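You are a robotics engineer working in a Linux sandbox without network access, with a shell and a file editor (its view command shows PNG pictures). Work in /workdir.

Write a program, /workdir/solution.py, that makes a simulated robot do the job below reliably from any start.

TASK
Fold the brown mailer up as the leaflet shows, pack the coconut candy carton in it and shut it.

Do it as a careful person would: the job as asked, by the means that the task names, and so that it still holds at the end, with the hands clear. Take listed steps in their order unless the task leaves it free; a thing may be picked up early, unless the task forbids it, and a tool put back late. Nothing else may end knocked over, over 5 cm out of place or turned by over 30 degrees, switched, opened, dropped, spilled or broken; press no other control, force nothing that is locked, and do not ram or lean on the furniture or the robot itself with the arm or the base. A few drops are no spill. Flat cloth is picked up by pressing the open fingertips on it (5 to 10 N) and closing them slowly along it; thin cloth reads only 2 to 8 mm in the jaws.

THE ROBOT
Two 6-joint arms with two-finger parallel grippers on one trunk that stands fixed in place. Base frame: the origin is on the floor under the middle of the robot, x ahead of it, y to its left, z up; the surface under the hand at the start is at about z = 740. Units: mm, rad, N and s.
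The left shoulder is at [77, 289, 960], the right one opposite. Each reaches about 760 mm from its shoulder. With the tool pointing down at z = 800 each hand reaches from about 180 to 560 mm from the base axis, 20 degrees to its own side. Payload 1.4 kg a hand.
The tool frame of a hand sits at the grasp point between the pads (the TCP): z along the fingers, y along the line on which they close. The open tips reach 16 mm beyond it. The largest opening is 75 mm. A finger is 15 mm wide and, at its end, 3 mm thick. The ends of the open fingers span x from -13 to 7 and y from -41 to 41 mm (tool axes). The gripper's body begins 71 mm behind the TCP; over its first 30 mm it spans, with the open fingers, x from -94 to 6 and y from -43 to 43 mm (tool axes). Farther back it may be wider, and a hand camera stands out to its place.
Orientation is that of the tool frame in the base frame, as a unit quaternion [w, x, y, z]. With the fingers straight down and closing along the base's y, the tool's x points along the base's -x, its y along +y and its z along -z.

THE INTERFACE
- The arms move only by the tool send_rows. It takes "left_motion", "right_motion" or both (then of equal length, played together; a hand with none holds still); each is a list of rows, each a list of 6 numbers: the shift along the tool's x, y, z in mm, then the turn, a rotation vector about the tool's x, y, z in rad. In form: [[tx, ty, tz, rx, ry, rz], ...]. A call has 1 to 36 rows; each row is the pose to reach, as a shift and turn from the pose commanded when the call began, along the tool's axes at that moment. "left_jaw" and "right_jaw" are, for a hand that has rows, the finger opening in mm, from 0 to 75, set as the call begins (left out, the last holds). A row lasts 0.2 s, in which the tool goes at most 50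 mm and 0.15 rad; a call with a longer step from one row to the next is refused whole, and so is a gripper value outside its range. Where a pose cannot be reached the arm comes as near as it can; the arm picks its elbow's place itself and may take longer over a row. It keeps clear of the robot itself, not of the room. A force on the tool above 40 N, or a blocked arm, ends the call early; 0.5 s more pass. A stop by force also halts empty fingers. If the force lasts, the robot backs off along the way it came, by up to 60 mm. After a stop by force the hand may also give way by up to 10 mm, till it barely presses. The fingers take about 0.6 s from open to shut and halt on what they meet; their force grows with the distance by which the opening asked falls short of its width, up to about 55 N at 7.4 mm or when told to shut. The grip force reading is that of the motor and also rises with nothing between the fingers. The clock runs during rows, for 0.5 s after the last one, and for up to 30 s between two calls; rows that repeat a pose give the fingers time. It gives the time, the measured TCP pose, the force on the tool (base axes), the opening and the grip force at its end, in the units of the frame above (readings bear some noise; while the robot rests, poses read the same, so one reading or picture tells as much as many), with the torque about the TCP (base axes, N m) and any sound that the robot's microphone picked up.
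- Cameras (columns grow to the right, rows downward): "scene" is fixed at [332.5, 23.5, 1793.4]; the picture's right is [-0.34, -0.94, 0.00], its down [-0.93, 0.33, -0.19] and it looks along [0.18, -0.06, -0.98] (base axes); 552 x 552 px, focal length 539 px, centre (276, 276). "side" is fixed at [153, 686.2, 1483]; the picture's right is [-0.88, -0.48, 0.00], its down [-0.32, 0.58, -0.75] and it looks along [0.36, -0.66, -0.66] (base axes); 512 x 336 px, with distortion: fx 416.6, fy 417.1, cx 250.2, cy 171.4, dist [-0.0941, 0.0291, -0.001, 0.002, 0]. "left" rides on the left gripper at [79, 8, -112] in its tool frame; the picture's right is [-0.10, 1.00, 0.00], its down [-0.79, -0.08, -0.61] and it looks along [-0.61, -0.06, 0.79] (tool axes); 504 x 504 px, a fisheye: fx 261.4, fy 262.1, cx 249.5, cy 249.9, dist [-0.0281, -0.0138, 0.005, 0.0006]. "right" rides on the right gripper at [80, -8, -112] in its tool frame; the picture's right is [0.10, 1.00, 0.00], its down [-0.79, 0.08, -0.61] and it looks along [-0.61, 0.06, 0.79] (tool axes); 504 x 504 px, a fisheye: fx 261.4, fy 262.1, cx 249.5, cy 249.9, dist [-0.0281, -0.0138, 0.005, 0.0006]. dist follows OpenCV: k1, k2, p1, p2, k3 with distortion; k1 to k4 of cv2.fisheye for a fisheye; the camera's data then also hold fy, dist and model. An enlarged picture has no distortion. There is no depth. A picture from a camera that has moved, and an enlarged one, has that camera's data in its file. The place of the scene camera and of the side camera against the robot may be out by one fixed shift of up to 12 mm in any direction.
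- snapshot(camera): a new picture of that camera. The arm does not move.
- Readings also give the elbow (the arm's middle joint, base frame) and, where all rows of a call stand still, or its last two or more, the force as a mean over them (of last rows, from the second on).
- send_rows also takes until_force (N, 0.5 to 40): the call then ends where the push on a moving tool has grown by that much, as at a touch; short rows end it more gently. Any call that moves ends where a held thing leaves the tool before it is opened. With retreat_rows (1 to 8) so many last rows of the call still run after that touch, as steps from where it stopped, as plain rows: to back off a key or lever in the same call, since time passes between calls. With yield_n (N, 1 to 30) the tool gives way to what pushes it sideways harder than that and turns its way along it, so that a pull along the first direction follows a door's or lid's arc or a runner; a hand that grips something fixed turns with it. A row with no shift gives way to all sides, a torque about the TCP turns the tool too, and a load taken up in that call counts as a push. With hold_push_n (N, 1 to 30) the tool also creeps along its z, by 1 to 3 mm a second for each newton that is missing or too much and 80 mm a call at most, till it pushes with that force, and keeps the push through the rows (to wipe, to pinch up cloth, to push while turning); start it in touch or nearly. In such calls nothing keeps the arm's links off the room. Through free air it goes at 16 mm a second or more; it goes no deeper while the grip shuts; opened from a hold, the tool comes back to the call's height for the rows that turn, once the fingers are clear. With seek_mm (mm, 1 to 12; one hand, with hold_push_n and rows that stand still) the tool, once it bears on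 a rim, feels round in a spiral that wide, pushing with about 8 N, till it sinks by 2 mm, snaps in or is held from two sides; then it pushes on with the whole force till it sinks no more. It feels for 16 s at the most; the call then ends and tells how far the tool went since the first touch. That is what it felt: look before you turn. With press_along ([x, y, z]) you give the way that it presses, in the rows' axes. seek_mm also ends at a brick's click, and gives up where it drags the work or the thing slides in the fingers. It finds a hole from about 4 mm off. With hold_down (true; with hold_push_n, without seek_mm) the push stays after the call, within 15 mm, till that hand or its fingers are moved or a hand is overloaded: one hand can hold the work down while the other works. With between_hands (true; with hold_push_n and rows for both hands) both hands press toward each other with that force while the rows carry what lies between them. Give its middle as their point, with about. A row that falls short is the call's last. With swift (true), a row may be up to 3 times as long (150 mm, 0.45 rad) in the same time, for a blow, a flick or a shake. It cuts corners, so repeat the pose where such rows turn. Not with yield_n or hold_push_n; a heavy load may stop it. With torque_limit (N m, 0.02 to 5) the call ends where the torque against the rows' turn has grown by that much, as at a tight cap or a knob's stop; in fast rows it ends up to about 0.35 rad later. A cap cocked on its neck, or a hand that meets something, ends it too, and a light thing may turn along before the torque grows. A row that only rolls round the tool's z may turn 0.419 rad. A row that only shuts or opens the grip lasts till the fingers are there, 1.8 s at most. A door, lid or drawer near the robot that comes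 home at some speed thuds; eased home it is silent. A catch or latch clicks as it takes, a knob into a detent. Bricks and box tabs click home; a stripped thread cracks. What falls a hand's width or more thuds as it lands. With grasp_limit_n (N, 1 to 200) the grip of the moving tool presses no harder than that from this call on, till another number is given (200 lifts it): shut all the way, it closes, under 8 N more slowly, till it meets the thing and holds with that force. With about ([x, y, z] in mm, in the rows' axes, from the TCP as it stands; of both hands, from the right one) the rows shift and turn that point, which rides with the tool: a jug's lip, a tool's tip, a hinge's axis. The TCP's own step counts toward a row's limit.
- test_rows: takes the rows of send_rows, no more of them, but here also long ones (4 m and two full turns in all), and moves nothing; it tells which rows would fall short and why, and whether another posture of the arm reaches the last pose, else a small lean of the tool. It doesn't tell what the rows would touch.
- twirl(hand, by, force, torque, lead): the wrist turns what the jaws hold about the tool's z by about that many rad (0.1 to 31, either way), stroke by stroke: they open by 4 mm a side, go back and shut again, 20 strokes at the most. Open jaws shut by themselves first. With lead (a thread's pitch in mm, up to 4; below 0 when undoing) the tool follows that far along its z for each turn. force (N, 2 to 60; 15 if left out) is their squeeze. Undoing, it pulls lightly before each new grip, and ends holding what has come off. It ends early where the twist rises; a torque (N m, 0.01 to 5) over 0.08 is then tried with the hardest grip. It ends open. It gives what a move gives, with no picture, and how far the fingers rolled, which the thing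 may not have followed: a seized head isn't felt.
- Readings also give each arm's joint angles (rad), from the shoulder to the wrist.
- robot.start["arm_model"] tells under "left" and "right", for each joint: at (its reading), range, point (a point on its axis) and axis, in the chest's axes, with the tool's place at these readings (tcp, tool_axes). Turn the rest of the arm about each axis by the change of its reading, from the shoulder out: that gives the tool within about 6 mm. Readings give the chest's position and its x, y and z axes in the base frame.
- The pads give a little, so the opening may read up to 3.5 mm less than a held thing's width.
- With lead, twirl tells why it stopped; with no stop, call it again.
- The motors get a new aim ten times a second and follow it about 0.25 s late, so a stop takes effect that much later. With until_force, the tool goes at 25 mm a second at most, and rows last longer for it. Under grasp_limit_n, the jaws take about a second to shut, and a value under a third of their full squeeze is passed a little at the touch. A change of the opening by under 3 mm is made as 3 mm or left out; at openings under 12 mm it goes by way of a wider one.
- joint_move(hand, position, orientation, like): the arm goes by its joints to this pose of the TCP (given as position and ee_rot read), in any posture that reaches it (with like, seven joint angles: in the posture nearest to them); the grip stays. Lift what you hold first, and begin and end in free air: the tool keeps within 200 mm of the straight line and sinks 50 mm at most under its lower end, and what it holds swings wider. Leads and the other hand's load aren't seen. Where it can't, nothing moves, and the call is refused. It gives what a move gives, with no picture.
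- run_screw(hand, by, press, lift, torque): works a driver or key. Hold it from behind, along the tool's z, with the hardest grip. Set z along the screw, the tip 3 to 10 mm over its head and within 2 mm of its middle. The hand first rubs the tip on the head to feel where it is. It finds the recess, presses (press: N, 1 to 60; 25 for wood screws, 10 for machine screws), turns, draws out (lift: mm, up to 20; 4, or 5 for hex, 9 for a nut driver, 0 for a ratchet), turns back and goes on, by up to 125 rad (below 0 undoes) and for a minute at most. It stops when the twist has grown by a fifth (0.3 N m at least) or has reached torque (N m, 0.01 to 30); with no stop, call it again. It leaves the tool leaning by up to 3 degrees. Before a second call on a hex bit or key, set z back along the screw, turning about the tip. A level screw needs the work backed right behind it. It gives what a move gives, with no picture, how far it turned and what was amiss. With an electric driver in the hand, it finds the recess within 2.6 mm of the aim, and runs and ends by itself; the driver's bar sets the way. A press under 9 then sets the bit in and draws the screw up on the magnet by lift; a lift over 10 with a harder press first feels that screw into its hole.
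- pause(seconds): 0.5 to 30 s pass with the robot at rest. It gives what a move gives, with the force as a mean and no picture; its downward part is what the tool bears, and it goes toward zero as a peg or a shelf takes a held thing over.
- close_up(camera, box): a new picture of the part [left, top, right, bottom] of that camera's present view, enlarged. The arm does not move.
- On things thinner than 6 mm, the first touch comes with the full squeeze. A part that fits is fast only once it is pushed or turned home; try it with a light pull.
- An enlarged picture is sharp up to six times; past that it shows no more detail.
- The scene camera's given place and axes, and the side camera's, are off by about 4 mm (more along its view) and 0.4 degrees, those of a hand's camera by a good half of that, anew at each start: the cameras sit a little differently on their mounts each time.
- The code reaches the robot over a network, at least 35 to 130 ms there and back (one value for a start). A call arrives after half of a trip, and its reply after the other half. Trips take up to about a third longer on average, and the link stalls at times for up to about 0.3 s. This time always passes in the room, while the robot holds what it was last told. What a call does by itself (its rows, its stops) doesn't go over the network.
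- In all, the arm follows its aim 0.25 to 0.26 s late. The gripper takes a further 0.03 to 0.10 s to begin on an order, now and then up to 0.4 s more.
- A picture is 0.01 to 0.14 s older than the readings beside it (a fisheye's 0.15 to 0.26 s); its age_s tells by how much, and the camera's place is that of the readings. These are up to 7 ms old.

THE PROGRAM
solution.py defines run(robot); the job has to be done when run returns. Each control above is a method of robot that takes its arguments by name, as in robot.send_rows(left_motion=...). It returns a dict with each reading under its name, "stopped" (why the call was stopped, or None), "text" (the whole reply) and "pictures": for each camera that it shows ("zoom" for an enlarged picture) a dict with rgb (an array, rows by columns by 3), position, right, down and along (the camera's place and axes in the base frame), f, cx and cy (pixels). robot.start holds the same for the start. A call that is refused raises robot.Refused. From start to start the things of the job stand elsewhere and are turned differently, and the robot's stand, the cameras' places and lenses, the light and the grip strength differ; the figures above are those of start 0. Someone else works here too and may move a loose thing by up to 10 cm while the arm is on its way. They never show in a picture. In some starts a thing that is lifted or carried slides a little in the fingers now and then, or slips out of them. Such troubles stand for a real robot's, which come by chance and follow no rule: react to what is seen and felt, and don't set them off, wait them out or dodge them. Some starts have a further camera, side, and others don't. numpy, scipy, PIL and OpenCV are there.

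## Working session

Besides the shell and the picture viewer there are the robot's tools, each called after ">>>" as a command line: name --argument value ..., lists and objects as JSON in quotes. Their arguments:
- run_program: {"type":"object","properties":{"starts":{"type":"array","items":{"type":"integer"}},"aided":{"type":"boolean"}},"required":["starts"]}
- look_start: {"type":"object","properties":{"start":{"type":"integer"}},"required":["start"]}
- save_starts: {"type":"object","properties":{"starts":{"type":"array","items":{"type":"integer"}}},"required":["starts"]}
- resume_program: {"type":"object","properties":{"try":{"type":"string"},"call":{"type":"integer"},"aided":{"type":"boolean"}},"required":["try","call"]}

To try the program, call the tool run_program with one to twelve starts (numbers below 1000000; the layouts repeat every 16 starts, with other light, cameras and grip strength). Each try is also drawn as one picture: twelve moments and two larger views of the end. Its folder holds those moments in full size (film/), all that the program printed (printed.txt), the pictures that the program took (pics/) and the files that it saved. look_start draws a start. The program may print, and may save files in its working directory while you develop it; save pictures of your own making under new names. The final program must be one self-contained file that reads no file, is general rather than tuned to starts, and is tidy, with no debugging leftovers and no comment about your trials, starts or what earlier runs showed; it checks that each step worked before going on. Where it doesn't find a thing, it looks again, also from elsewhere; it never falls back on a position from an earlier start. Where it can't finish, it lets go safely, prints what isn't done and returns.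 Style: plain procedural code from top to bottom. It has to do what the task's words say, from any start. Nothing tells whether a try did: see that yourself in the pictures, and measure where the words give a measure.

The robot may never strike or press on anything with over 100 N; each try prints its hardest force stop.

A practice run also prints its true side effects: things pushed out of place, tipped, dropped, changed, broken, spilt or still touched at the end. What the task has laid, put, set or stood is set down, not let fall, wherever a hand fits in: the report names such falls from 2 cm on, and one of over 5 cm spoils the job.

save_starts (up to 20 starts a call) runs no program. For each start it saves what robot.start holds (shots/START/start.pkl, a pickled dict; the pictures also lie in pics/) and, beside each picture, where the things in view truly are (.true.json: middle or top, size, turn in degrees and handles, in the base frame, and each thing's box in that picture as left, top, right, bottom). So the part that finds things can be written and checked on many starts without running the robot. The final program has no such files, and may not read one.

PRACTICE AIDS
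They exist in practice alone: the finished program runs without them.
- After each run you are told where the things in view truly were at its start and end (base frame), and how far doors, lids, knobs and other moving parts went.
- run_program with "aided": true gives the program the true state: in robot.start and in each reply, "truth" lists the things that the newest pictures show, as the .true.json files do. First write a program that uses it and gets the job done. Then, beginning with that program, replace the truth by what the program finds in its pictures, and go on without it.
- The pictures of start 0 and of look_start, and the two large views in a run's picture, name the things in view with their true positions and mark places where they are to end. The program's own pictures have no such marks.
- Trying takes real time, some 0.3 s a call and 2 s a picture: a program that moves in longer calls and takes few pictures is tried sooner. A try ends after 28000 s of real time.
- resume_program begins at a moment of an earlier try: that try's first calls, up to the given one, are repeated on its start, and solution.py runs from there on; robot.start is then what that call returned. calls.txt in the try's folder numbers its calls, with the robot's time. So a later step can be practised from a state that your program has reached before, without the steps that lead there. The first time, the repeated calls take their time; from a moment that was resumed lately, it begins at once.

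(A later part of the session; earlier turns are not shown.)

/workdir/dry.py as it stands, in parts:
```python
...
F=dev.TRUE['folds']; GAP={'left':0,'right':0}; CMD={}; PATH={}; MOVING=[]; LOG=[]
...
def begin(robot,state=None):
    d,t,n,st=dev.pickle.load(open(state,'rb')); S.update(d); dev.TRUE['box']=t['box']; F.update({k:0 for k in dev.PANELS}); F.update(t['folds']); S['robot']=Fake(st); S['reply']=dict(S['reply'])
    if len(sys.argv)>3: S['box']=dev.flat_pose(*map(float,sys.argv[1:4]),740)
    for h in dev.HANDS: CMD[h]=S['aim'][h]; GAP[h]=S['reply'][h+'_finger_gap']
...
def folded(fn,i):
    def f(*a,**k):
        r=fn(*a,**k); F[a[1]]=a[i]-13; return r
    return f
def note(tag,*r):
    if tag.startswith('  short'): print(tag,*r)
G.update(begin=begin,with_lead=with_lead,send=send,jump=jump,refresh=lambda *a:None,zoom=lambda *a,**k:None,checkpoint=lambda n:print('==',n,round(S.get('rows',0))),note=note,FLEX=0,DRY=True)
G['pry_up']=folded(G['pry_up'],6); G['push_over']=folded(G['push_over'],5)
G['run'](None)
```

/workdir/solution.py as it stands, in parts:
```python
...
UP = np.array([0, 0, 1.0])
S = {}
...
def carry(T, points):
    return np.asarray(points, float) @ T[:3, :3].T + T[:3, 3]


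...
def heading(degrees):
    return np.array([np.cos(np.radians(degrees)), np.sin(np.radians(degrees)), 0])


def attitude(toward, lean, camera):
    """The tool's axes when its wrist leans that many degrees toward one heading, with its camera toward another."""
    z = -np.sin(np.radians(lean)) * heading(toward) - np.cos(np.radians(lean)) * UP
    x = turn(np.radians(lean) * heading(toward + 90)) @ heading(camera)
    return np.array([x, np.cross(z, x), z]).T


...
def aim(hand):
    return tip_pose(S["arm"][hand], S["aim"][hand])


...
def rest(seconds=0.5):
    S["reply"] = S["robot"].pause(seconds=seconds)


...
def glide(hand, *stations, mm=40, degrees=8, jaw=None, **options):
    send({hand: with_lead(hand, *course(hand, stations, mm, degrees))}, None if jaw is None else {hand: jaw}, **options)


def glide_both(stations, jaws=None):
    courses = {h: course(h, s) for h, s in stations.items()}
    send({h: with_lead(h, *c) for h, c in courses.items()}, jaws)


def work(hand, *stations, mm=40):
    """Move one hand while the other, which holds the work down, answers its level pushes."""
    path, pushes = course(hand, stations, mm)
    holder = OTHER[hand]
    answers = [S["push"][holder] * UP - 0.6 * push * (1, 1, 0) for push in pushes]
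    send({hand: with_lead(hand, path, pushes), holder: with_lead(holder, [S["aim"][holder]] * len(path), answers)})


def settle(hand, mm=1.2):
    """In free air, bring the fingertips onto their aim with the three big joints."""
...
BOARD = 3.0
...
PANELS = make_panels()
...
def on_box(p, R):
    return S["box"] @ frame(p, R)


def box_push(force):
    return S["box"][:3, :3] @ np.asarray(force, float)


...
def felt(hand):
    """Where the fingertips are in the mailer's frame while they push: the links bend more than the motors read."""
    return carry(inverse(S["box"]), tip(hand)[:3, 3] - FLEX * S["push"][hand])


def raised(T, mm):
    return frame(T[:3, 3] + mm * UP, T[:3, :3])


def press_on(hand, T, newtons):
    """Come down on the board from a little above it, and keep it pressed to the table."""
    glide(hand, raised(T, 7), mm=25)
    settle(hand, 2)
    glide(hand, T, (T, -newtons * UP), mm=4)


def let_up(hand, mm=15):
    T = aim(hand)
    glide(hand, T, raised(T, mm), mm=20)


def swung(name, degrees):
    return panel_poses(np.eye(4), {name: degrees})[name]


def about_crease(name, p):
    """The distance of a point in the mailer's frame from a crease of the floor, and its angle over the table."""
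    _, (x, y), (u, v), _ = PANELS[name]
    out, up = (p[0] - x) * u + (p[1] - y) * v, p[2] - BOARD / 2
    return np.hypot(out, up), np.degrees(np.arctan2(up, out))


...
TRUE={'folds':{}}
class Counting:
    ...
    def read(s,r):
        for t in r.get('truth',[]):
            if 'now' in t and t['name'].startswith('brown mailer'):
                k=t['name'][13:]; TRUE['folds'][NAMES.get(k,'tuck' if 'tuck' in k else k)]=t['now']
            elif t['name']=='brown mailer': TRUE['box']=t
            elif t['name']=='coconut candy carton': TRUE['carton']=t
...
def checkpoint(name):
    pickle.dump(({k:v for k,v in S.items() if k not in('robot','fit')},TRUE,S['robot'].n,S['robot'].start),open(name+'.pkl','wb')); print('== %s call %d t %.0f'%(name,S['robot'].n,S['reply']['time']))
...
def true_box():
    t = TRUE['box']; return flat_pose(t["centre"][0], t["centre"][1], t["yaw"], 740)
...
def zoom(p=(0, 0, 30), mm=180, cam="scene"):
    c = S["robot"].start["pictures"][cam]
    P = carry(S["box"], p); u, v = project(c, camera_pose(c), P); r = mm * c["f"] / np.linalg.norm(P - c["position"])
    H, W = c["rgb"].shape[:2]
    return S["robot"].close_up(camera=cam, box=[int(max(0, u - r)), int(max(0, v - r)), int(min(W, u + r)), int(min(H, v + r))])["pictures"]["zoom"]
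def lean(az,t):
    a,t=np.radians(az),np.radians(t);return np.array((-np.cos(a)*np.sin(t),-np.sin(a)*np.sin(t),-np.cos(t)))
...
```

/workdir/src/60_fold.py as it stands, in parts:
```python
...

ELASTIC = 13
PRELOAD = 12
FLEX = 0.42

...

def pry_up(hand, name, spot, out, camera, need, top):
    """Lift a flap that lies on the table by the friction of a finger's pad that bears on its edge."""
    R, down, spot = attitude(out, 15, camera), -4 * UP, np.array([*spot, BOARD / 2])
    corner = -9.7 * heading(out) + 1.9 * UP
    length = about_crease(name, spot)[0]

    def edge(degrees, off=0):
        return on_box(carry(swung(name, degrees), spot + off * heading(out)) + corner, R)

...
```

>>> resume_program --try "017_start11" --call 27 --aided true

```text
start 11: the program ran to its end; ended at 155 s after 95 calls; force stops 0; side effects: candy box is still touched; candy box front is still touched; picture: runs/025_start11/film.png
truly, at the start (base frame, mm): brown mailer middle [443.0, 19.0, 741.0], turned -85.0 degrees; coconut candy carton middle [644.0, -161.0, 756.0], turned 1.0 degrees; brown mailer inside top [447.0, 19.0, 743.0], turned -85.0 degrees; brown mailer right front ear middle [367.0, -105.0, 741.0], turned to -0.0 degrees (shut 90.0, open 0.0); brown mailer left front ear middle [346.0, 126.0, 741.0], turned to -0.0 degrees (shut 90.0, open 0.0); brown mailer right wall top middle [456.0, -136.0, 741.0], turned to 0.0 degrees (shut 90.0, open 0.0); brown mailer right inner wall middle [459.0, -167.0, 741.0], turned to 0.0 degrees (shut 90.0, open 0.0); brown mailer left outer wall middle [432.0, 141.0, 741.0], turned to -0.0 degrees (shut 90.0, open 0.0); brown mailer right outer wall middle [454.0, -103.0, 741.0], turned to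 -0.0 degrees (shut 90.0, open 0.0); brown mailer left wall top middle [429.0, 173.0, 741.0], turned to 0.0 degrees (shut 90.0, open 0.0); brown mailer left inner wall middle [426.0, 204.0, 741.0], turned to 0.0 degrees (shut 90.0, open 0.0); brown mailer front wall middle [355.0, 11.0, 741.0], turned to -0.0 degrees (shut 90.0, open 0.0); brown mailer left back ear middle [519.0, 142.0, 741.0], turned to 0.0 degrees (shut 90.0, open 0.0); brown mailer right back ear middle [539.0, -89.0, 741.0], turned to 0.0 degrees (shut 90.0, open 0.0); brown mailer back wall middle [530.0, 26.0, 741.0], turned to -0.0 degrees (shut 90.0, open 0.0); brown mailer left lid wing middle [608.0, 137.0, 741.0], turned to 0.0 degrees (shut 90.0, open 0.0)
truly, at the end (base frame, mm): brown mailer middle [440.0, 8.0, 741.0], turned 0.0 degrees; coconut candy carton middle [644.0, -161.0, 756.0], turned 1.0 degrees; brown mailer inside top [440.0, 12.0, 743.0], turned 0.0 degrees; brown mailer front wall middle [440.0, -58.0, 769.0], turned to 76.1 degrees (shut 90.0, open 0.0); brown mailer back wall middle [440.0, 96.0, 741.0], turned to 0.0 degrees (shut 90.0, open 0.0); brown mailer left outer wall middle [317.0, 8.0, 741.0], turned to -0.1 degrees (shut 90.0, open 0.0); brown mailer left front ear middle [323.0, -58.0, 768.0], turned to 0.0 degrees (shut 90.0, open 0.0); brown mailer left back ear middle [323.0, 94.0, 742.0], turned to 0.1 degrees (shut 90.0, open 0.0); brown mailer left wall top middle [285.0, 8.0, 741.0], turned to -0.0 degrees (shut 90.0, open 0.0); brown mailer right front ear middle [556.0, -58.0, 768.0], turned to 0.0 degrees (shut 90.0, open 0.0); brown mailer right outer wall middle [562.0, 8.0, 742.0], turned to 0.1 degrees (shut 90.0, open 0.0); brown mailer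 left inner wall middle [253.0, 8.0, 741.0], turned to -0.0 degrees (shut 90.0, open 0.0); brown mailer right back ear middle [556.0, 94.0, 742.0], turned to 0.0 degrees (shut 90.0, open 0.0); brown mailer lid middle [440.0, 182.0, 741.0], turned to -0.0 degrees (shut 90.0, open 0.0); brown mailer left lid wing middle [336.0, 183.0, 742.0], turned to 0.0 degrees (shut 90.0, open 0.0); brown mailer right wall top middle [594.0, 8.0, 742.0], turned to -0.0 degrees (shut 90.0, open 0.0)
truly, parts that move: brown mailer right front ear turns from 90 (shut) to 0 (open) degrees: -0 at the start, -0 to -0 on the way, 0 at the end; brown mailer left front ear turns from 90 (shut) to 0 (open) degrees: -0 at the start, -0 to -0 on the way, 0 at the end; brown mailer right wall top turns from 90 (shut) to 0 (open) degrees: 0 at the start, 0 to 0 on the way, -0 at the end; brown mailer right inner wall turns from 90 (shut) to 0 (open) degrees: 0 at the start, 0 to 0 on the way, -0 at the end; brown mailer left outer wall turns from 90 (shut) to 0 (open) degrees: -0 at the start, -0.3 to -0 on the way, -0.1 at the end; brown mailer right outer wall turns from 90 (shut) to 0 (open) degrees: -0 at the start, -0 to 0.1 on the way, 0.1 at the end; brown mailer left wall top turns from 90 (shut) to 0 (open) degrees: 0 at the start, 0 to 0 on the way, -0 at the end; brown mailer left inner wall turns from 90 (shut) to 0 (open) degrees: 0 at the start, 0 to 0 on the way, -0 at the end
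hold l -32,3,-5.2 F-0,-4,19  439,4,741 0

-- 14 15 20
 edge -0.0 (3.7) T-4 R15; up 5.8 (108.4) T3 R-3; w 5.8 (117.5) T2 R-1; w 5.8 (117.5) T2 R0; off 5.8 (6.7) T1 R-3; w 5.8 (6.2) T3 R-3;
-- 9 40 40
 edge 8.6 (9.7) T-4 R8; up 55.0 (64.5) T8 R-2; w 56.9 (67.0) T7 R-2; w 58.1 (67.6) T6 R-2; off 30.8 (33.2) T3 R-2; w 30.8 (32.7) T1 R-3;
-- 60 0
 up 64.5 (60.6) T7 R-3; back 60.1 (55.5) T1 R1; off 32.9 (21.4) T-2 R2; w 32.9 (20.2) T-2 R1;
-- 60 5
 up 67.3 (63.2) T6 R-4; w 69.3 (64.9) T6 R-4; back 63.1 (58.3) T1 R1; off 38.3 (23.0) T-2 R2; w 38.3 (20.7) T-1 R0;
-- 85 0
 up 91.6 (88.5) T5 R-3; back 84.8 (81.7) T1 R-1; off 49.9 (46.2) T-1 R2; w 49.3 (44.9) T-1 R2;
-- 100 0
 up 102.8 (100.7) T4 R1; back 96.1 (93.6) T0 R-3; off 62.2 (59.0) T1 R1; w 61.6 (57.1) T-1 R1;
-- 100 5
 up 101.9 (99.2) T5 R-0; w 102.4 (100.2) T5 R1; back 95.4 (93.7) T-0 R-2; off 63.0 (59.7) T-1 R2; w 62.4 (57.7) T-1 R2;
-- 108 2
 up 111.4 (109.6) T5 R1; w 111.8 (110.0) T6 R1; back 105.6 (102.8) T-1 R-2; off 76.6 (73.9) T-1 R4; w 76.1 (72.8) T1 R3;end r -27,-75,53.7 F0,-1,3 front=76 440,8,741 0
```

```bash
cd /workdir
cat > exp.py <<'E'
def refresh():
    S['robot'].snapshot(camera='scene'); S['box']=true_box()
def run(robot):
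    begin(robot,'/workdir/runs/017_start11/placed.pkl'); F=TRUE['folds']
    H=on_box((-25,-5,4),attitude(105,38,190))
    glide_both({'right':[on_box((-25,-135,50),attitude(-90,15,180))],'left':[raised(H,25)]})
    press_on('left',H,23); note('hold','left')
    hand,name,out='right','front',-90
    def show(t,s=0):
        if s: rest(s); S['robot'].snapshot(camera='scene')
        f=np.array(S['reply']['right_wrist_force']); a=np.radians(F['front']); r,b=about_crease('front',felt('right'))
        print(' %s %.1f (%.0f@%.1f) T%.0f R%.0f'%(t,F['front'],r,b,-f[1]*np.sin(a)-f[2]*np.cos(a),-f[1]*np.cos(a)+f[2]*np.sin(a)),end=';')
    for P,t,top in ((12,15,24),(7,40,45)):
        refresh(); print('\n--',P,t,top); gap=20
        R=attitude(out,t,180); tr=np.radians(t); spot=np.array([-25,-116,1.5]); down=-4*UP; a0=F['front']
        fw=-np.cos(tr)*heading(out)+np.sin(tr)*UP
        corner=(gap/2*fw+(3*np.sin(tr)-1.5)*UP)
        edge=lambda a,o=0: on_box(carry(swung(name,a),spot+o*heading(out))+corner,R)
        lifted=lambda a,s=1:(edge(a),s*box_push(swung(name,a)[:3,:3]@(4.2*min(1,a/12)*UP-P*heading(out))))
        glide(hand,raised(edge(0,9),15),raised(edge(0,7),5),jaw=gap); settle(hand,1.5)
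        work(hand,edge(0,7),(edge(0,7),down),(edge(0),down-box_push(3*heading(out))),(edge(0),down-box_push((P+1)*heading(out))),mm=4); show('edge')
        if t==15:
            work(hand,*[lifted(a) for a in np.arange(0,13,2)]); show('12')
            for a in range(14,top+1,2):
                work(hand,lifted(a)); show(str(a))
                if F['front']>18.5: break
            top=a; show('w',2)
        else: work(hand,*[lifted(a) for a in np.arange(0,top+1,3)]); show('up')
        work(hand,lifted(top*.8,.7),lifted(top*.6,.4),edge(top*.4),edge(top*.4,14)); show('off')
    let_up('left'); H=on_box((-25,35,4),attitude(105,45,190)); glide('left',raised(H,15)); press_on('left',H,20)
    st=lambda a,f: (on_box(carry(swung(name,a),(-25,-107,-3)),attitude(-90,np.interp(a,[100,170],[50,25]),180)),box_push(f*swung(name,a)[:3,2]))
    glide(hand,raised(aim(hand),10),jaw=0)
    for last,w in ((90,0),(115,0),(135,0),(135,6),(155,0),(172,0),(172,6)):
        refresh(); a=max(F['front']-15,12); print('\n--',last,w)
        work(hand,st(a,0),*[st(b,3.8*min(1,(b-a)/35)) for b in np.linspace(a,last,9)]); show('up')
        if w: show('w',w)
        work(hand,*[st(b,3*max(0,(b-last*.55)/(last*.45))) for b in np.linspace(last,last*.5-12,7)]); show('off'); show('w',2)
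    note('end','right'); checkpoint('flat')
E
cat src/*.py exp.py > solution.py; python dry.py | grep '!'
```

```text
(no output)
```

>>> resume_program --try "017_start11" --call 27 --aided true

```text
start 11: the program ran to its end; ended at 154 s after 75 calls; force stops 0; side effects: candy box is still touched; picture: runs/026_start11/film.png
truly, at the start (base frame, mm): brown mailer middle [443.0, 19.0, 741.0], turned -85.0 degrees; coconut candy carton middle [644.0, -161.0, 756.0], turned 1.0 degrees; brown mailer inside top [447.0, 19.0, 743.0], turned -85.0 degrees; brown mailer right front ear middle [367.0, -105.0, 741.0], turned to -0.0 degrees (shut 90.0, open 0.0); brown mailer left front ear middle [346.0, 126.0, 741.0], turned to -0.0 degrees (shut 90.0, open 0.0); brown mailer right wall top middle [456.0, -136.0, 741.0], turned to 0.0 degrees (shut 90.0, open 0.0); brown mailer right inner wall middle [459.0, -167.0, 741.0], turned to 0.0 degrees (shut 90.0, open 0.0); brown mailer left outer wall middle [432.0, 141.0, 741.0], turned to -0.0 degrees (shut 90.0, open 0.0); brown mailer right outer wall middle [454.0, -103.0, 741.0], turned to -0.0 degrees (shut 90.0, open 0.0); brown mailer left wall top middle [429.0, 173.0, 741.0], turned to 0.0 degrees (shut 90.0, open 0.0); brown mailer left inner wall middle [426.0, 204.0, 741.0], turned to 0.0 degrees (shut 90.0, open 0.0); brown mailer front wall middle [355.0, 11.0, 741.0], turned to -0.0 degrees (shut 90.0, open 0.0); brown mailer left back ear middle [519.0, 142.0, 741.0], turned to 0.0 degrees (shut 90.0, open 0.0); brown mailer right back ear middle [539.0, -89.0, 741.0], turned to 0.0 degrees (shut 90.0, open 0.0); brown mailer back wall middle [530.0, 26.0, 741.0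], turned to -0.0 degrees (shut 90.0, open 0.0); brown mailer left lid wing middle [608.0, 137.0, 741.0], turned to 0.0 degrees (shut 90.0, open 0.0)
truly, at the end (base frame, mm): brown mailer middle [439.0, 5.0, 741.0], turned 0.0 degrees; coconut candy carton middle [644.0, -161.0, 756.0], turned 1.0 degrees; brown mailer inside top [439.0, 9.0, 743.0], turned 0.0 degrees; brown mailer back wall middle [440.0, 93.0, 741.0], turned to 0.0 degrees (shut 90.0, open 0.0); brown mailer front wall middle [439.0, -82.0, 748.0], turned to 12.1 degrees (shut 90.0, open 0.0); brown mailer left back ear middle [324.0, 92.0, 742.0], turned to 0.0 degrees (shut 90.0, open 0.0); brown mailer left outer wall middle [317.0, 5.0, 741.0], turned to -0.1 degrees (shut 90.0, open 0.0); brown mailer left front ear middle [323.0, -81.0, 747.0], turned to 0.0 degrees (shut 90.0, open 0.0); brown mailer left wall top middle [284.0, 6.0, 741.0], turned to -0.0 degrees (shut 90.0, open 0.0); brown mailer lid middle [440.0, 179.0, 741.0], turned to -0.0 degrees (shut 90.0, open 0.0); brown mailer left lid wing middle [337.0, 181.0, 742.0], turned to 0.0 degrees (shut 90.0, open 0.0); brown mailer right front ear middle [555.0, -82.0, 747.0], turned to -0.0 degrees (shut 90.0, open 0.0); brown mailer right back ear middle [556.0, 91.0, 742.0], turned to 0.0 degrees (shut 90.0, open 0.0); brown mailer left inner wall middle [253.0, 6.0, 741.0], turned to -0.0 degrees (shut 90.0, open 0.0); brown mailer right outer wall middle [562.0, 4.0, 742.0], turned to 0.0 degrees (shut 90.0, open 0.0); brown mailer right lid wing middle [544.0, 180.0, 742.0], turned to 0.0 degrees (shut 90.0, open 0.0)
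truly, parts that move: brown mailer right front ear turns from 90 (shut) to 0 (open) degrees: -0 at the start, -0 to -0 on the way, -0 at the end; brown mailer left front ear turns from 90 (shut) to 0 (open) degrees: -0 at the start, -0 to -0 on the way, 0 at the end; brown mailer right wall top turns from 90 (shut) to 0 (open) degrees: 0 at the start, 0 to 0 on the way, -0 at the end; brown mailer right inner wall turns from 90 (shut) to 0 (open) degrees: 0 at the start, 0 to 0 on the way, -0 at the end; brown mailer left outer wall turns from 90 (shut) to 0 (open) degrees: -0 at the start, -0.3 to -0 on the way, -0.1 at the end; brown mailer right outer wall turns from 90 (shut) to 0 (open) degrees: -0 at the start, -0 to 0.1 on the way, 0 at the end; brown mailer left wall top turns from 90 (shut) to 0 (open) degrees: 0 at the start, 0 to 0 on the way, -0 at the end; brown mailer left inner wall turns from 90 (shut) to 0 (open) degrees: 0 at the start, 0 to 0 on the way, -0 at the end
hold l -30,3,-5.3 F1,-4,19  440,4,741 0

-- 12 15 24
 edge 0.0 (46@4.3) T-6 R14; 12 11.7 (47@16.9) T7 R11; 14 12.6 (47@19.0) T8 R9; 16 13.4 (47@20.4) T7 R9; 18 13.9 (47@21.1) T7 R10; 20 14.8 (47@22.1) T8 R11; 22 15.1 (48@22.8) T8 R9; 24 15.7 (48@24.0) T8 R11; w 16.8 (48@25.1) T8 R10; off 2.5 (58@12.7) T2 R-2;
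-- 7 40 45
 edge 3.6 (49@8.6) T0 R3; up 40.1 (54@50.6) T8 R3; off 16.8 (67@24.2) T3 R-1;
-- 90 0
 up 17.1 (54@95.6) T3 R-0; off 17.1 (47@29.4) T-2 R-0; w 17.1 (47@29.1) T-3 R0;
-- 115 0
 up 12.0 (54@118.3) T3 R-1; off 12.0 (47@36.8) T-2 R-0; w 12.0 (47@36.4) T-1 R-0;
-- 135 0
 up 12.0 (56@136.5) T-1 R3; off 12.0 (49@50.0) T-2 R-0; w 12.0 (49@49.4) T-2 R0;
-- 135 6
 up 12.1 (55@136.7) T-1 R2; w 12.1 (49@138.4) T-0 R2; off 12.1 (49@50.1) T-2 R-1; w 12.1 (49@48.6) T-1 R-1;
-- 155 0
 up 12.1 (48@159.4) T-1 R3; off 12.1 (48@60.2) T-2 R-1; w 12.1 (49@59.5) T-1 R-1;
-- 172 0
 up 12.1 (46@176.7) T-2 R2; off 12.1 (47@64.7) T-1 R-1; w 12.1 (47@63.6) T-1 R-0;
-- 172 6
 up 12.1 (45@177.1) T-2 R3; w 12.1 (43@177.2) T-1 R3; off 12.1 (47@68.9) T-1 R1; w 12.1 (48@68.5) T-2 R0;end r -27,-77,46.2 F1,0,2 front=12 439,5,741 0
== flat call 102 t 154
```

```bash
cd /workdir; python - <<'E'
s=open('exp.py').read()
s=s.replace("((12,15,24),(7,40,45))","((13,15,18),(7,40,55))").replace("4.2*min","5*min")
a=s.index("        if t==15:"); b=s.index("        work(hand,lifted(top*.8")
s=s[:a]+"        work(hand,*[lifted(a) for a in np.arange(0,top+1,3)]); show('up'); show('w',2)\n"+s[b:]
s=s.replace("glide(hand,raised(aim(hand),10),jaw=0)","glide(hand,on_box((-25,-135,25),attitude(-90,50,180)),on_box((-25,-132,8),attitude(-90,50,180)),jaw=0)").replace("a=max(F['front']-15,12)","a=max(F['front']-15,11)")
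open('exp.py','w').write(s)
E
cat src/*.py exp.py > solution.py; python dry.py | grep '!'
```

```text
(no output)
```

>>> resume_program --try "017_start11" --call 27 --aided true

```text
start 11: the program ran to its end; ended at 151 s after 69 calls; force stops 0; side effects: candy box is still touched; picture: runs/027_start11/film.png
truly, at the start (base frame, mm): brown mailer middle [443.0, 19.0, 741.0], turned -85.0 degrees; coconut candy carton middle [644.0, -161.0, 756.0], turned 1.0 degrees; brown mailer inside top [447.0, 19.0, 743.0], turned -85.0 degrees; brown mailer right front ear middle [367.0, -105.0, 741.0], turned to -0.0 degrees (shut 90.0, open 0.0); brown mailer left front ear middle [346.0, 126.0, 741.0], turned to -0.0 degrees (shut 90.0, open 0.0); brown mailer right wall top middle [456.0, -136.0, 741.0], turned to 0.0 degrees (shut 90.0, open 0.0); brown mailer right inner wall middle [459.0, -167.0, 741.0], turned to 0.0 degrees (shut 90.0, open 0.0); brown mailer left outer wall middle [432.0, 141.0, 741.0], turned to -0.0 degrees (shut 90.0, open 0.0); brown mailer right outer wall middle [454.0, -103.0, 741.0], turned to -0.0 degrees (shut 90.0, open 0.0); brown mailer left wall top middle [429.0, 173.0, 741.0], turned to 0.0 degrees (shut 90.0, open 0.0); brown mailer left inner wall middle [426.0, 204.0, 741.0], turned to 0.0 degrees (shut 90.0, open 0.0); brown mailer front wall middle [355.0, 11.0, 741.0], turned to -0.0 degrees (shut 90.0, open 0.0); brown mailer left back ear middle [519.0, 142.0, 741.0], turned to 0.0 degrees (shut 90.0, open 0.0); brown mailer right back ear middle [539.0, -89.0, 741.0], turned to 0.0 degrees (shut 90.0, open 0.0); brown mailer back wall middle [530.0, 26.0, 741.0], turned to -0.0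 degrees (shut 90.0, open 0.0); brown mailer left lid wing middle [608.0, 137.0, 741.0], turned to 0.0 degrees (shut 90.0, open 0.0)
truly, at the end (base frame, mm): brown mailer middle [439.0, 4.0, 741.0], turned 0.0 degrees; coconut candy carton middle [644.0, -161.0, 756.0], turned 1.0 degrees; brown mailer inside top [439.0, 8.0, 743.0], turned 0.0 degrees; brown mailer back wall middle [440.0, 92.0, 741.0], turned to 0.0 degrees (shut 90.0, open 0.0); brown mailer front wall middle [439.0, -84.0, 742.0], turned to 0.9 degrees (shut 90.0, open 0.0); brown mailer left back ear middle [324.0, 91.0, 742.0], turned to 0.0 degrees (shut 90.0, open 0.0); brown mailer left outer wall middle [317.0, 5.0, 741.0], turned to -0.2 degrees (shut 90.0, open 0.0); brown mailer left front ear middle [323.0, -82.0, 742.0], turned to 0.0 degrees (shut 90.0, open 0.0); brown mailer left wall top middle [284.0, 5.0, 741.0], turned to -0.0 degrees (shut 90.0, open 0.0); brown mailer lid middle [440.0, 178.0, 741.0], turned to -0.0 degrees (shut 90.0, open 0.0); brown mailer left lid wing middle [337.0, 180.0, 742.0], turned to 0.0 degrees (shut 90.0, open 0.0); brown mailer right front ear middle [555.0, -84.0, 742.0], turned to 0.0 degrees (shut 90.0, open 0.0); brown mailer right back ear middle [556.0, 90.0, 742.0], turned to 0.0 degrees (shut 90.0, open 0.0); brown mailer left inner wall middle [253.0, 5.0, 741.0], turned to -0.0 degrees (shut 90.0, open 0.0); brown mailer right outer wall middle [562.0, 3.0, 742.0], turned to 0.0 degrees (shut 90.0, open 0.0); brown mailer right lid wing middle [544.0, 179.0, 742.0], turned to 0.0 degrees (shut 90.0, open 0.0)
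truly, parts that move: brown mailer right front ear turns from 90 (shut) to 0 (open) degrees: -0 at the start, -0 to -0 on the way, 0 at the end; brown mailer left front ear turns from 90 (shut) to 0 (open) degrees: -0 at the start, -0 to -0 on the way, 0 at the end; brown mailer right wall top turns from 90 (shut) to 0 (open) degrees: 0 at the start, 0 to 0 on the way, -0 at the end; brown mailer right inner wall turns from 90 (shut) to 0 (open) degrees: 0 at the start, 0 to 0 on the way, -0 at the end; brown mailer left outer wall turns from 90 (shut) to 0 (open) degrees: -0 at the start, -0.3 to -0 on the way, -0.2 at the end; brown mailer right outer wall turns from 90 (shut) to 0 (open) degrees: -0 at the start, -0 to -0 on the way, 0 at the end; brown mailer left wall top turns from 90 (shut) to 0 (open) degrees: 0 at the start, 0 to 0 on the way, -0 at the end; brown mailer left inner wall turns from 90 (shut) to 0 (open) degrees: 0 at the start, 0 to 0 on the way, -0 at the end
hold l -32,1,-4.2 F1,0,21  440,4,741 0

-- 13 15 18
 edge -0.0 (46@4.8) T-4 R14; up 14.9 (48@21.8) T8 R12; w 15.9 (48@23.0) T8 R11; off 1.5 (58@12.6) T2 R-2;
-- 7 40 55
 edge 1.4 (50@8.6) T-4 R9; up 2.7 (58@84.7) T3 R0; w 2.7 (59@85.2) T3 R1; off 2.7 (65@35.3) T3 R-1;
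-- 90 0
 up 2.7 (53@94.9) T3 R-1; off 2.7 (48@28.2) T-2 R-0; w 2.7 (48@28.1) T-3 R-1;
-- 115 0
 up 2.7 (54@118.7) T3 R-0; off 2.7 (46@38.9) T-3 R-0; w 2.7 (47@38.4) T-2 R-1;
-- 135 0
 up 0.9 (55@135.7) T-1 R1; off 0.9 (48@48.8) T-2 R-1; w 0.9 (48@48.7) T-2 R-0;
-- 135 6
 up 0.9 (52@134.1) T-2 R2; w 0.9 (49@135.2) T-1 R3; off 0.9 (48@48.6) T-1 R-1; w 0.9 (48@47.8) T-1 R0;
-- 155 0
 up 0.9 (48@158.9) T-1 R3; off 0.9 (49@59.3) T-0 R-1; w 0.9 (48@58.6) T-2 R-1;
-- 172 0
 up 0.9 (42@177.4) T-0 R4; off 0.9 (47@66.1) T-1 R-1; w 0.9 (46@65.9) T-1 R-1;
-- 172 6
 up 0.9 (47@175.6) T-2 R3; w 0.9 (44@176.4) T-2 R2; off 0.9 (46@67.4) T-1 R0; w 0.9 (46@67.2) T-2 R-0;end r -28,-77,43.9 F-1,0,2  439,4,741 0
== flat call 96 t 151
```

```bash
cd /workdir
python - <<'E'
s=open('exp.py').read()
s=s.replace("((13,15,18),(7,40,55))","((13,15,21),(7,15,51))").replace("5*min","5.3*min")
s=s.replace("    let_up('left'); H=","    if F['front']<18: return\n    checkpoint('pried'); let_up('left'); H=")
open('exp.py','w').write(s)
E
cat src/*.py exp.py > solution.py
```

```text
(no output)
```

>>> resume_program --try "017_start11" --call 27 --aided true

```text
start 11: the program ran to its end; ended at 152 s after 71 calls; force stops 0; side effects: candy box is still touched; picture: runs/028_start11/film.png
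truly, at the start (base frame, mm): brown mailer middle [443.0, 19.0, 741.0], turned -85.0 degrees; coconut candy carton middle [644.0, -161.0, 756.0], turned 1.0 degrees; brown mailer inside top [447.0, 19.0, 743.0], turned -85.0 degrees; brown mailer right front ear middle [367.0, -105.0, 741.0], turned to -0.0 degrees (shut 90.0, open 0.0); brown mailer left front ear middle [346.0, 126.0, 741.0], turned to -0.0 degrees (shut 90.0, open 0.0); brown mailer right wall top middle [456.0, -136.0, 741.0], turned to 0.0 degrees (shut 90.0, open 0.0); brown mailer right inner wall middle [459.0, -167.0, 741.0], turned to 0.0 degrees (shut 90.0, open 0.0); brown mailer left outer wall middle [432.0, 141.0, 741.0], turned to -0.0 degrees (shut 90.0, open 0.0); brown mailer right outer wall middle [454.0, -103.0, 741.0], turned to -0.0 degrees (shut 90.0, open 0.0); brown mailer left wall top middle [429.0, 173.0, 741.0], turned to 0.0 degrees (shut 90.0, open 0.0); brown mailer left inner wall middle [426.0, 204.0, 741.0], turned to 0.0 degrees (shut 90.0, open 0.0); brown mailer front wall middle [355.0, 11.0, 741.0], turned to -0.0 degrees (shut 90.0, open 0.0); brown mailer left back ear middle [519.0, 142.0, 741.0], turned to 0.0 degrees (shut 90.0, open 0.0); brown mailer right back ear middle [539.0, -89.0, 741.0], turned to 0.0 degrees (shut 90.0, open 0.0); brown mailer back wall middle [530.0, 26.0, 741.0], turned to -0.0 degrees (shut 90.0, open 0.0); brown mailer left lid wing middle [608.0, 137.0, 741.0], turned to 0.0 degrees (shut 90.0, open 0.0)
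truly, at the end (base frame, mm): brown mailer middle [439.0, 5.0, 741.0], turned 0.0 degrees; coconut candy carton middle [644.0, -161.0, 756.0], turned 1.0 degrees; brown mailer inside top [439.0, 9.0, 743.0], turned 0.0 degrees; brown mailer front wall middle [439.0, -55.0, 770.0], turned to 88.1 degrees (shut 90.0, open 0.0); brown mailer back wall middle [440.0, 93.0, 741.0], turned to 0.0 degrees (shut 90.0, open 0.0); brown mailer left back ear middle [324.0, 92.0, 742.0], turned to 0.0 degrees (shut 90.0, open 0.0); brown mailer left front ear middle [324.0, -62.0, 769.0], turned to -16.3 degrees (shut 90.0, open 0.0); brown mailer left outer wall middle [317.0, 5.0, 741.0], turned to -0.1 degrees (shut 90.0, open 0.0); brown mailer left wall top middle [285.0, 6.0, 741.0], turned to -0.0 degrees (shut 90.0, open 0.0); brown mailer lid middle [440.0, 179.0, 741.0], turned to -0.0 degrees (shut 90.0, open 0.0); brown mailer right front ear middle [554.0, -63.0, 769.0], turned to -16.3 degrees (shut 90.0, open 0.0); brown mailer left lid wing middle [337.0, 181.0, 742.0], turned to 0.0 degrees (shut 90.0, open 0.0); brown mailer right back ear middle [556.0, 91.0, 742.0], turned to 0.0 degrees (shut 90.0, open 0.0); brown mailer left inner wall middle [253.0, 6.0, 741.0], turned to -0.0 degrees (shut 90.0, open 0.0); brown mailer right outer wall middle [562.0, 4.0, 742.0], turned to 0.0 degrees (shut 90.0, open 0.0); brown mailer right lid wing middle [544.0, 180.0, 742.0], turned to 0.0 degrees (shut 90.0, open 0.0)
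truly, parts that move: brown mailer right front ear turns from 90 (shut) to 0 (open) degrees: -0 at the start, -34.7 to -0 on the way, -16.3 at the end; brown mailer left front ear turns from 90 (shut) to 0 (open) degrees: -0 at the start, -34.7 to -0 on the way, -16.3 at the end; brown mailer right wall top turns from 90 (shut) to 0 (open) degrees: 0 at the start, 0 to 0 on the way, -0 at the end; brown mailer right inner wall turns from 90 (shut) to 0 (open) degrees: 0 at the start, 0 to 0 on the way, -0 at the end; brown mailer left outer wall turns from 90 (shut) to 0 (open) degrees: -0 at the start, -0.3 to -0 on the way, -0.1 at the end; brown mailer right outer wall turns from 90 (shut) to 0 (open) degrees: -0 at the start, -0 to -0 on the way, 0 at the end; brown mailer left wall top turns from 90 (shut) to 0 (open) degrees: 0 at the start, 0 to 0 on the way, -0 at the end; brown mailer left inner wall turns from 90 (shut) to 0 (open) degrees: 0 at the start, 0 to 0 on the way, -0 at the end
hold l -32,3,-5.2 F-0,-4,19  439,4,741 0

-- 13 15 21
 edge -0.0 (46@4.4) T-5 R15; up 18.6 (48@27.0) T9 R10; w 19.9 (48@29.6) T7 R11; off 5.2 (59@14.6) T2 R-2;
-- 7 15 51
 edge 4.1 (45@3.9) T-5 R8; up 52.5 (51@63.0) T7 R3; w 54.0 (52@65.0) T6 R2; off 27.1 (62@23.9) T2 R-3;== pried call 52 t 75

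-- 90 0
 up 83.8 (48@82.3) T5 R-2; off 40.8 (47@26.4) T-3 R2; w 40.8 (47@26.7) T-2 R1;
-- 115 0
 up 113.0 (50@112.3) T1 R-2; off 56.1 (47@39.8) T-3 R1; w 56.1 (47@39.1) T-2 R1;
-- 135 0
 up 130.7 (51@130.0) T6 R0; off 66.8 (49@49.4) T-1 R1; w 66.7 (49@47.9) T-2 R2;
-- 135 6
 up 130.0 (51@129.9) T5 R0; w 130.4 (50@130.2) T5 R-0; off 76.4 (48@49.5) T-1 R2; w 76.4 (48@48.9) T-1 R2;
-- 155 0
 up 138.1 (48@138.2) T11 R1; off 79.1 (47@58.0) T-1 R2; w 79.0 (47@57.5) T-0 R1;
-- 172 0
 up 142.3 (48@143.2) T15 R1; off 81.8 (49@67.1) T-1 R2; w 81.8 (48@67.0) T-2 R2;
-- 172 6
 up 145.1 (51@145.8) T15 R1; w 148.5 (51@149.3) T12 R0; off 88.1 (48@66.1) T-1 R1; w 88.1 (48@66.0) T-0 R2;end r -26,-78,45.2 F-0,0,2 Rfe=-16 Lfe=-16 front=88 439,5,741 0
== flat call 98 t 152
```

```bash
cd /workdir
python - <<'E'
s=open('exp.py').read()
s=s.replace("runs/017_start11/placed.pkl","runs/028_start11/pried.pkl")
a=s.index("    H=on_box((-25,-5,4)"); b=s.index("    hand,name,out=")
s=s[:a]+s[b:]
a=s.index("    for P,t,top in"); b=s.index("let_up('left'); H=")
s=s[:a]+"    "+s[b:]
s=s.replace("((90,0),(115,0),(135,0),(135,6),(155,0),(172,0),(172,6))","((122,5),(122,10),(122,20),(122,30),(122,30),(130,20))")
s=s.replace("show('w',2)","print(' ear %.1f t %.0f'%(F['left front ear'],S['reply']['time']),end='')").replace("note('end','right')","show('w',20); note('end','right')")
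open('exp.py','w').write(s)
E
cat src/*.py exp.py > solution.py
```

```text
(no output)
```

>>> resume_program --try "028_start11" --call 52 --aided true

```text
start 11: the program ran to its end; ended at 254 s after 39 calls; force stops 0; side effects: candy box is still touched; picture: runs/029_start11/film.png
truly, at the start (base frame, mm): brown mailer middle [443.0, 19.0, 741.0], turned -85.0 degrees; coconut candy carton middle [644.0, -161.0, 756.0], turned 1.0 degrees; brown mailer inside top [447.0, 19.0, 743.0], turned -85.0 degrees; brown mailer right front ear middle [367.0, -105.0, 741.0], turned to -0.0 degrees (shut 90.0, open 0.0); brown mailer left front ear middle [346.0, 126.0, 741.0], turned to -0.0 degrees (shut 90.0, open 0.0); brown mailer right wall top middle [456.0, -136.0, 741.0], turned to 0.0 degrees (shut 90.0, open 0.0); brown mailer right inner wall middle [459.0, -167.0, 741.0], turned to 0.0 degrees (shut 90.0, open 0.0); brown mailer left outer wall middle [432.0, 141.0, 741.0], turned to -0.0 degrees (shut 90.0, open 0.0); brown mailer right outer wall middle [454.0, -103.0, 741.0], turned to -0.0 degrees (shut 90.0, open 0.0); brown mailer left wall top middle [429.0, 173.0, 741.0], turned to 0.0 degrees (shut 90.0, open 0.0); brown mailer left inner wall middle [426.0, 204.0, 741.0], turned to 0.0 degrees (shut 90.0, open 0.0); brown mailer front wall middle [355.0, 11.0, 741.0], turned to -0.0 degrees (shut 90.0, open 0.0); brown mailer left back ear middle [519.0, 142.0, 741.0], turned to 0.0 degrees (shut 90.0, open 0.0); brown mailer right back ear middle [539.0, -89.0, 741.0], turned to 0.0 degrees (shut 90.0, open 0.0); brown mailer back wall middle [530.0, 26.0, 741.0], turned to -0.0 degrees (shut 90.0, open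 0.0); brown mailer left lid wing middle [608.0, 137.0, 741.0], turned to 0.0 degrees (shut 90.0, open 0.0)
truly, at the end (base frame, mm): brown mailer middle [439.0, 5.0, 741.0], turned 0.0 degrees; coconut candy carton middle [644.0, -161.0, 756.0], turned 1.0 degrees; brown mailer inside top [439.0, 9.0, 743.0], turned 0.0 degrees; brown mailer front wall middle [439.0, -62.0, 769.0], turned to 75.2 degrees (shut 90.0, open 0.0); brown mailer back wall middle [440.0, 93.0, 741.0], turned to 0.0 degrees (shut 90.0, open 0.0); brown mailer left back ear middle [324.0, 92.0, 742.0], turned to 0.0 degrees (shut 90.0, open 0.0); brown mailer left front ear middle [323.0, -61.0, 768.0], turned to 0.0 degrees (shut 90.0, open 0.0); brown mailer left outer wall middle [317.0, 5.0, 741.0], turned to -0.2 degrees (shut 90.0, open 0.0); brown mailer left wall top middle [284.0, 6.0, 741.0], turned to -0.0 degrees (shut 90.0, open 0.0); brown mailer lid middle [440.0, 179.0, 741.0], turned to -0.0 degrees (shut 90.0, open 0.0); brown mailer left lid wing middle [337.0, 181.0, 742.0], turned to 0.0 degrees (shut 90.0, open 0.0); brown mailer right front ear middle [555.0, -62.0, 768.0], turned to 0.0 degrees (shut 90.0, open 0.0); brown mailer right back ear middle [556.0, 91.0, 742.0], turned to 0.0 degrees (shut 90.0, open 0.0); brown mailer right outer wall middle [562.0, 4.0, 742.0], turned to 0.0 degrees (shut 90.0, open 0.0); brown mailer left inner wall middle [253.0, 6.0, 741.0], turned to -0.0 degrees (shut 90.0, open 0.0); brown mailer right lid wing middle [544.0, 180.0, 742.0], turned to 0.0 degrees (shut 90.0, open 0.0)
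truly, parts that move: brown mailer right front ear turns from 90 (shut) to 0 (open) degrees: -0 at the start, -0 to -0 on the way, 0 at the end; brown mailer left front ear turns from 90 (shut) to 0 (open) degrees: -0 at the start, -0 to -0 on the way, 0 at the end; brown mailer right wall top turns from 90 (shut) to 0 (open) degrees: 0 at the start, 0 to 0 on the way, -0 at the end; brown mailer right inner wall turns from 90 (shut) to 0 (open) degrees: 0 at the start, 0 to 0 on the way, -0 at the end; brown mailer left outer wall turns from 90 (shut) to 0 (open) degrees: -0 at the start, -0.3 to -0 on the way, -0.2 at the end; brown mailer right outer wall turns from 90 (shut) to 0 (open) degrees: -0 at the start, -0 to -0 on the way, 0 at the end; brown mailer left wall top turns from 90 (shut) to 0 (open) degrees: 0 at the start, 0 to 0 on the way, -0 at the end; brown mailer left inner wall turns from 90 (shut) to 0 (open) degrees: 0 at the start, 0 to 0 on the way, -0 at the end

-- 122 5
 up 118.0 (46@117.6) T5 R0; w 118.4 (47@117.9) T6 R-1; off 68.2 (47@42.3) T-2 R1; ear 0.0 t 94
-- 122 10
 up 120.3 (50@119.9) T5 R0; w 120.2 (50@119.7) T4 R0; off 70.7 (47@41.0) T-2 R1; ear 0.0 t 110
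-- 122 20
 up 118.7 (50@117.9) T5 R1; w 119.8 (50@119.4) T5 R0; off 70.7 (49@42.0) T-2 R2; ear 0.0 t 135
-- 122 30
 up 119.4 (50@119.0) T6 R1; w 121.1 (50@120.3) T5 R1; off 71.4 (47@41.3) T-1 R2; ear 0.0 t 171
-- 122 30
 up 119.4 (49@118.5) T5 R1; w 120.5 (49@119.9) T4 R2; off 71.4 (48@40.9) T-1 R1; ear 0.0 t 207
-- 130 20
 up 125.9 (51@125.6) T6 R1; w 127.1 (50@126.9) T5 R1; off 75.2 (49@45.9) T-2 R1; ear 0.0 t 233 w 75.2 (49@43.3) T-1 R2;end r -28,-94,34.8 F-1,0,2 front=75 439,5,741 0
== flat call 91 t 253
```

```bash
cd /workdir
python - <<'E'
s=open('src/60_fold.py').read()
a=s.index('def pry_up')
s=s[:a]+'''def pry_up(hand, name, spot, out, camera, need, preload, top):
    """Lift a flap that lies on the table with a finger's pad that bears on its edge."""
    R, down, spot = attitude(out, 15, camera), -4 * UP, np.array([*spot, BOARD / 2])
    corner = -9.7 * heading(out) + 1.9 * UP
    length = about_crease(name, spot)[0]

    def edge(degrees, off=0):
        return on_box(carry(swung(name, degrees), spot + off * heading(out)) + corner, R)

    def lifted(degrees, share=1):
        force = need * min(1, degrees / 12) * UP - preload * heading(out)
        return edge(degrees), share * box_push(swung(name, degrees)[:3, :3] @ force)

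    glide(hand, raised(edge(0, 11), 15), raised(edge(0, 7), 5), jaw=20)
    settle(hand, 1.5)
    work(hand, edge(0, 7), (edge(0, 7), down), *[(edge(0), down - box_push(n * heading(out))) for n in (3, preload + 1)], mm=4)
    work(hand, *[lifted(a) for a in np.arange(0, top + 1, np.degrees(3 / length))])
    rest(2)
    note("pried %.0f %.0f" % about_crease(name, felt(hand) - corner), hand)
    work(hand, lifted(0.8 * top, 0.7), lifted(0.6 * top, 0.4), edge(0.4 * top), edge(0.4 * top, 14))


def push_over(hand, name, spot, lean, first, last, need):
    """Push a flap round its crease with the fingertips on its outer face, and hold it there till the crease has set."""
    out = np.degrees(np.arctan2(*PANELS[name][2][::-1]))
    length, behind = about_crease(name, (*spot, -3))

    def station(degrees, force):
        T = swung(name, degrees)
        return on_box(carry(T, (*spot, -3)), attitude(out, lean(degrees), 180)), box_push(force * T[:3, 2])

    def resisting(degrees):
        return np.interp(degrees, [60, 100, 130, 148], [0.26, 0.18, 0.2, 0.45]) * need / length * 1000

    steps = np.linspace(first, last - 3, int((last - first) / 8) + 2)
    work(hand, *[station(a, resisting(a) * min(1, (a - first) / (20 + first / 3))) for a in steps])
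    force, goal = resisting(last - 3), last - 3
    for _ in range(6):
        now = about_crease(name, felt(hand))[1] - behind
        note("pushed %.1f %.1f" % (now, force), hand)
        if now > last - 1.5:
            break
        force += 0.3 * np.radians(goal - now) * length
        goal = last
        work(hand, station(last, force))
    rest(4)
    note("held %.1f" % (about_crease(name, felt(hand))[1] - behind), hand)
    work(hand, *[station(last * s, min(force, resisting(130)) * max(0, s - 0.6) * 2.5) for s in (0.9, 0.8, 0.7, 0.6, 0.59 - 15 / length / np.radians(last))])
'''
s=s.replace("ELASTIC = 13\nPRELOAD = 12\n","")
open('src/60_fold.py','w').write(s)
s=open('dry.py').read()
s=s.replace("F[a[1]]=a[i]-13","F[a[1]]=a[i]*.59").replace("G['pry_up'],6","G['pry_up'],7")
open('dry.py','w').write(s)
E
cat > exp.py <<'E'
def refresh():
    S['robot'].snapshot(camera='scene'); S['box']=true_box()
def run(robot):
    begin(robot,'/workdir/runs/028_start11/pried.pkl'); F=TRUE['folds']; H=aim('left')
    RL=attitude(90,60,180); RR=attitude(-90,15,180)
    glide('left',H,raised(H,50),on_box((-25,310,70),RL),on_box((-25,310,22),RL)); refresh()
    a=F['front']; spot=lambda a,z: on_box(carry(swung('front',a),(-25,-101,z)),RR)
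    glide('right',raised(aim('right'),25),spot(a,20),jaw=0); settle('right',2)
    glide('right',*[spot(b,4) for b in np.linspace(a,0,4)],(spot(0,4),-5*UP),mm=8); note('seesaw','right')
    glide('left',on_box((-25,258,20),RL)); settle('left',2); zoom(cam='side',mm=300)
    H=on_box((-25,-30,4),attitude(-90,50,180))
    glide('right',*[spot(b,4) for b in np.linspace(0,a,4)],spot(a,30),mm=10);  note('down','right')
    glide('right',raised(H,45)); press_on('right',H,20); refresh(); note('hold','right'); zoom(cam='side',mm=300); checkpoint('under')
    if F['back']<2 and 'DRY' not in globals(): return
    push_over('left','back',(-25,258),lambda a:np.interp(a,[60,120],[60,45]),6,122,1)
    refresh(); note('after','left'); zoom(cam='side',mm=300)
    a=F['back']; RL=attitude(90,65,180)
    glide('left',on_box(carry(swung('back',a),(-25,200,-35)),RL),on_box(carry(swung('back',a),(-25,108,-18)),RL)); settle('left',2)
    push_over('left','back',(-25,108),lambda a:np.interp(a,[80,148],[65,25]),a-8,148,1)
    refresh(); note('after','left'); zoom(cam='side',mm=300); checkpoint('back')
    H=on_box((-25,8,4),attitude(130,0,180)); RR=attitude(-90,55,180); RL=attitude(130,20,200); a=F['front']
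    glide('right',aim('right'),raised(aim('right'),45),on_box((-25,-140,60),RR),on_box((-25,-135,16),RR))
    glide('left',on_box((-120,140,185),RL),on_box((-120,-12,185),RL),raised(H,130),raised(H,25)); press_on('left',H,14); refresh(); note('hold','left')
    glide('right',on_box(carry(swung('front',a-12),(-25,-107,-3)),RR)); settle('right',2); note('behind','right')
    push_over('right','front',(-25,-107),lambda a:55,a-12,148,1)
    refresh(); note('after','right'); zoom(cam='side',mm=300);checkpoint('front')
E
python dry.py; cat src/*.py exp.py > solution.py
```

```text
   ! run:13 press_on:31 {'right': (2, 'body', 'front')}
   ! run:13 press_on:33 {'right': (0, 'body', 'front')}
== under 15
   ! run:15 f:41 {'right': (0, 'body', 'front')}
   ! run:15 f:41 {'right': (0, 'body', 'front')}
   ! run:15 f:41 {'right': (0, 'body', 'front')}
   ! run:19 f:41 {'right': (0, 'body', 'front'), 'left': (-1, 'body', 'lid')}
   ! run:19 f:41 {'left': (-1, 'body', 'lid'), 'right': (0, 'body', 'front')}
   ! run:19 f:41 {'left': (-1, 'body', 'lid'), 'right': (0, 'body', 'front')}
== back 30
   ! run:22  {'right': (0, 'body', 'front')}
   ! run:25 f:41 {'cmd': (5, 'wrist', 'body'), 'arms': (18, 'body', 'finger')}
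   ! run:25 f:41 {'cmd': (15, 'body', 'body'), 'arms': (17, 'finger', 'finger')}
   ! run:25 f:41 {'cmd': (4, 'wrist', 'body')}
== front 48
```

```bash
cd /workdir; sed -i "s/attitude(-90,50,180))/attitude(-90,46,180))/; s/H=on_box((-25,8,4),attitude(130,0,180)); RR=attitude(-90,55,180)/H=on_box((-32,12,4),attitude(180,8,180)); RR=attitude(-90,58,180)/; s/press_on('left',H,14)/press_on('left',H,12)/; s/lambda a:55,/lambda a:np.interp(a,[40,90],[58,68]),/" exp.py; python dry.py; cat src/*.py exp.py > solution.py
```

```text
   ! run:13 press_on:31 {'right': (5, 'body', 'front')}
   ! run:13 press_on:33 {'right': (0, 'body', 'front')}
== under 15
   ! run:15 f:41 {'right': (0, 'body', 'front')}
   ! run:15 f:41 {'right': (0, 'body', 'front')}
   ! run:15 f:41 {'right': (0, 'body', 'front')}
   ! run:19 f:41 {'right': (0, 'body', 'front'), 'left': (-1, 'body', 'lid')}
   ! run:19 f:41 {'left': (-1, 'body', 'lid'), 'right': (0, 'body', 'front')}
   ! run:19 f:41 {'left': (-1, 'body', 'lid'), 'right': (0, 'body', 'front')}
== back 30
   ! run:22  {'right': (0, 'body', 'front')}
   ! run:23  {'left': (7, 'body', 'lid')}
   ! run:23 press_on:31 {'left': (6, 'body', 'lid')}
   ! run:23 press_on:33 {'left': (6, 'body', 'lid')}
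   ! run:25 f:41 {'left': (6, 'body', 'lid'), 'right': (-1, 'body', 'front')}
   ! run:25 f:41 {'right': (-1, 'body', 'front'), 'left': (6, 'body', 'lid')}
   ! run:25 f:41 {'right': (4, 'body', 'front'), 'left': (6, 'body', 'lid')}
== front 48
```

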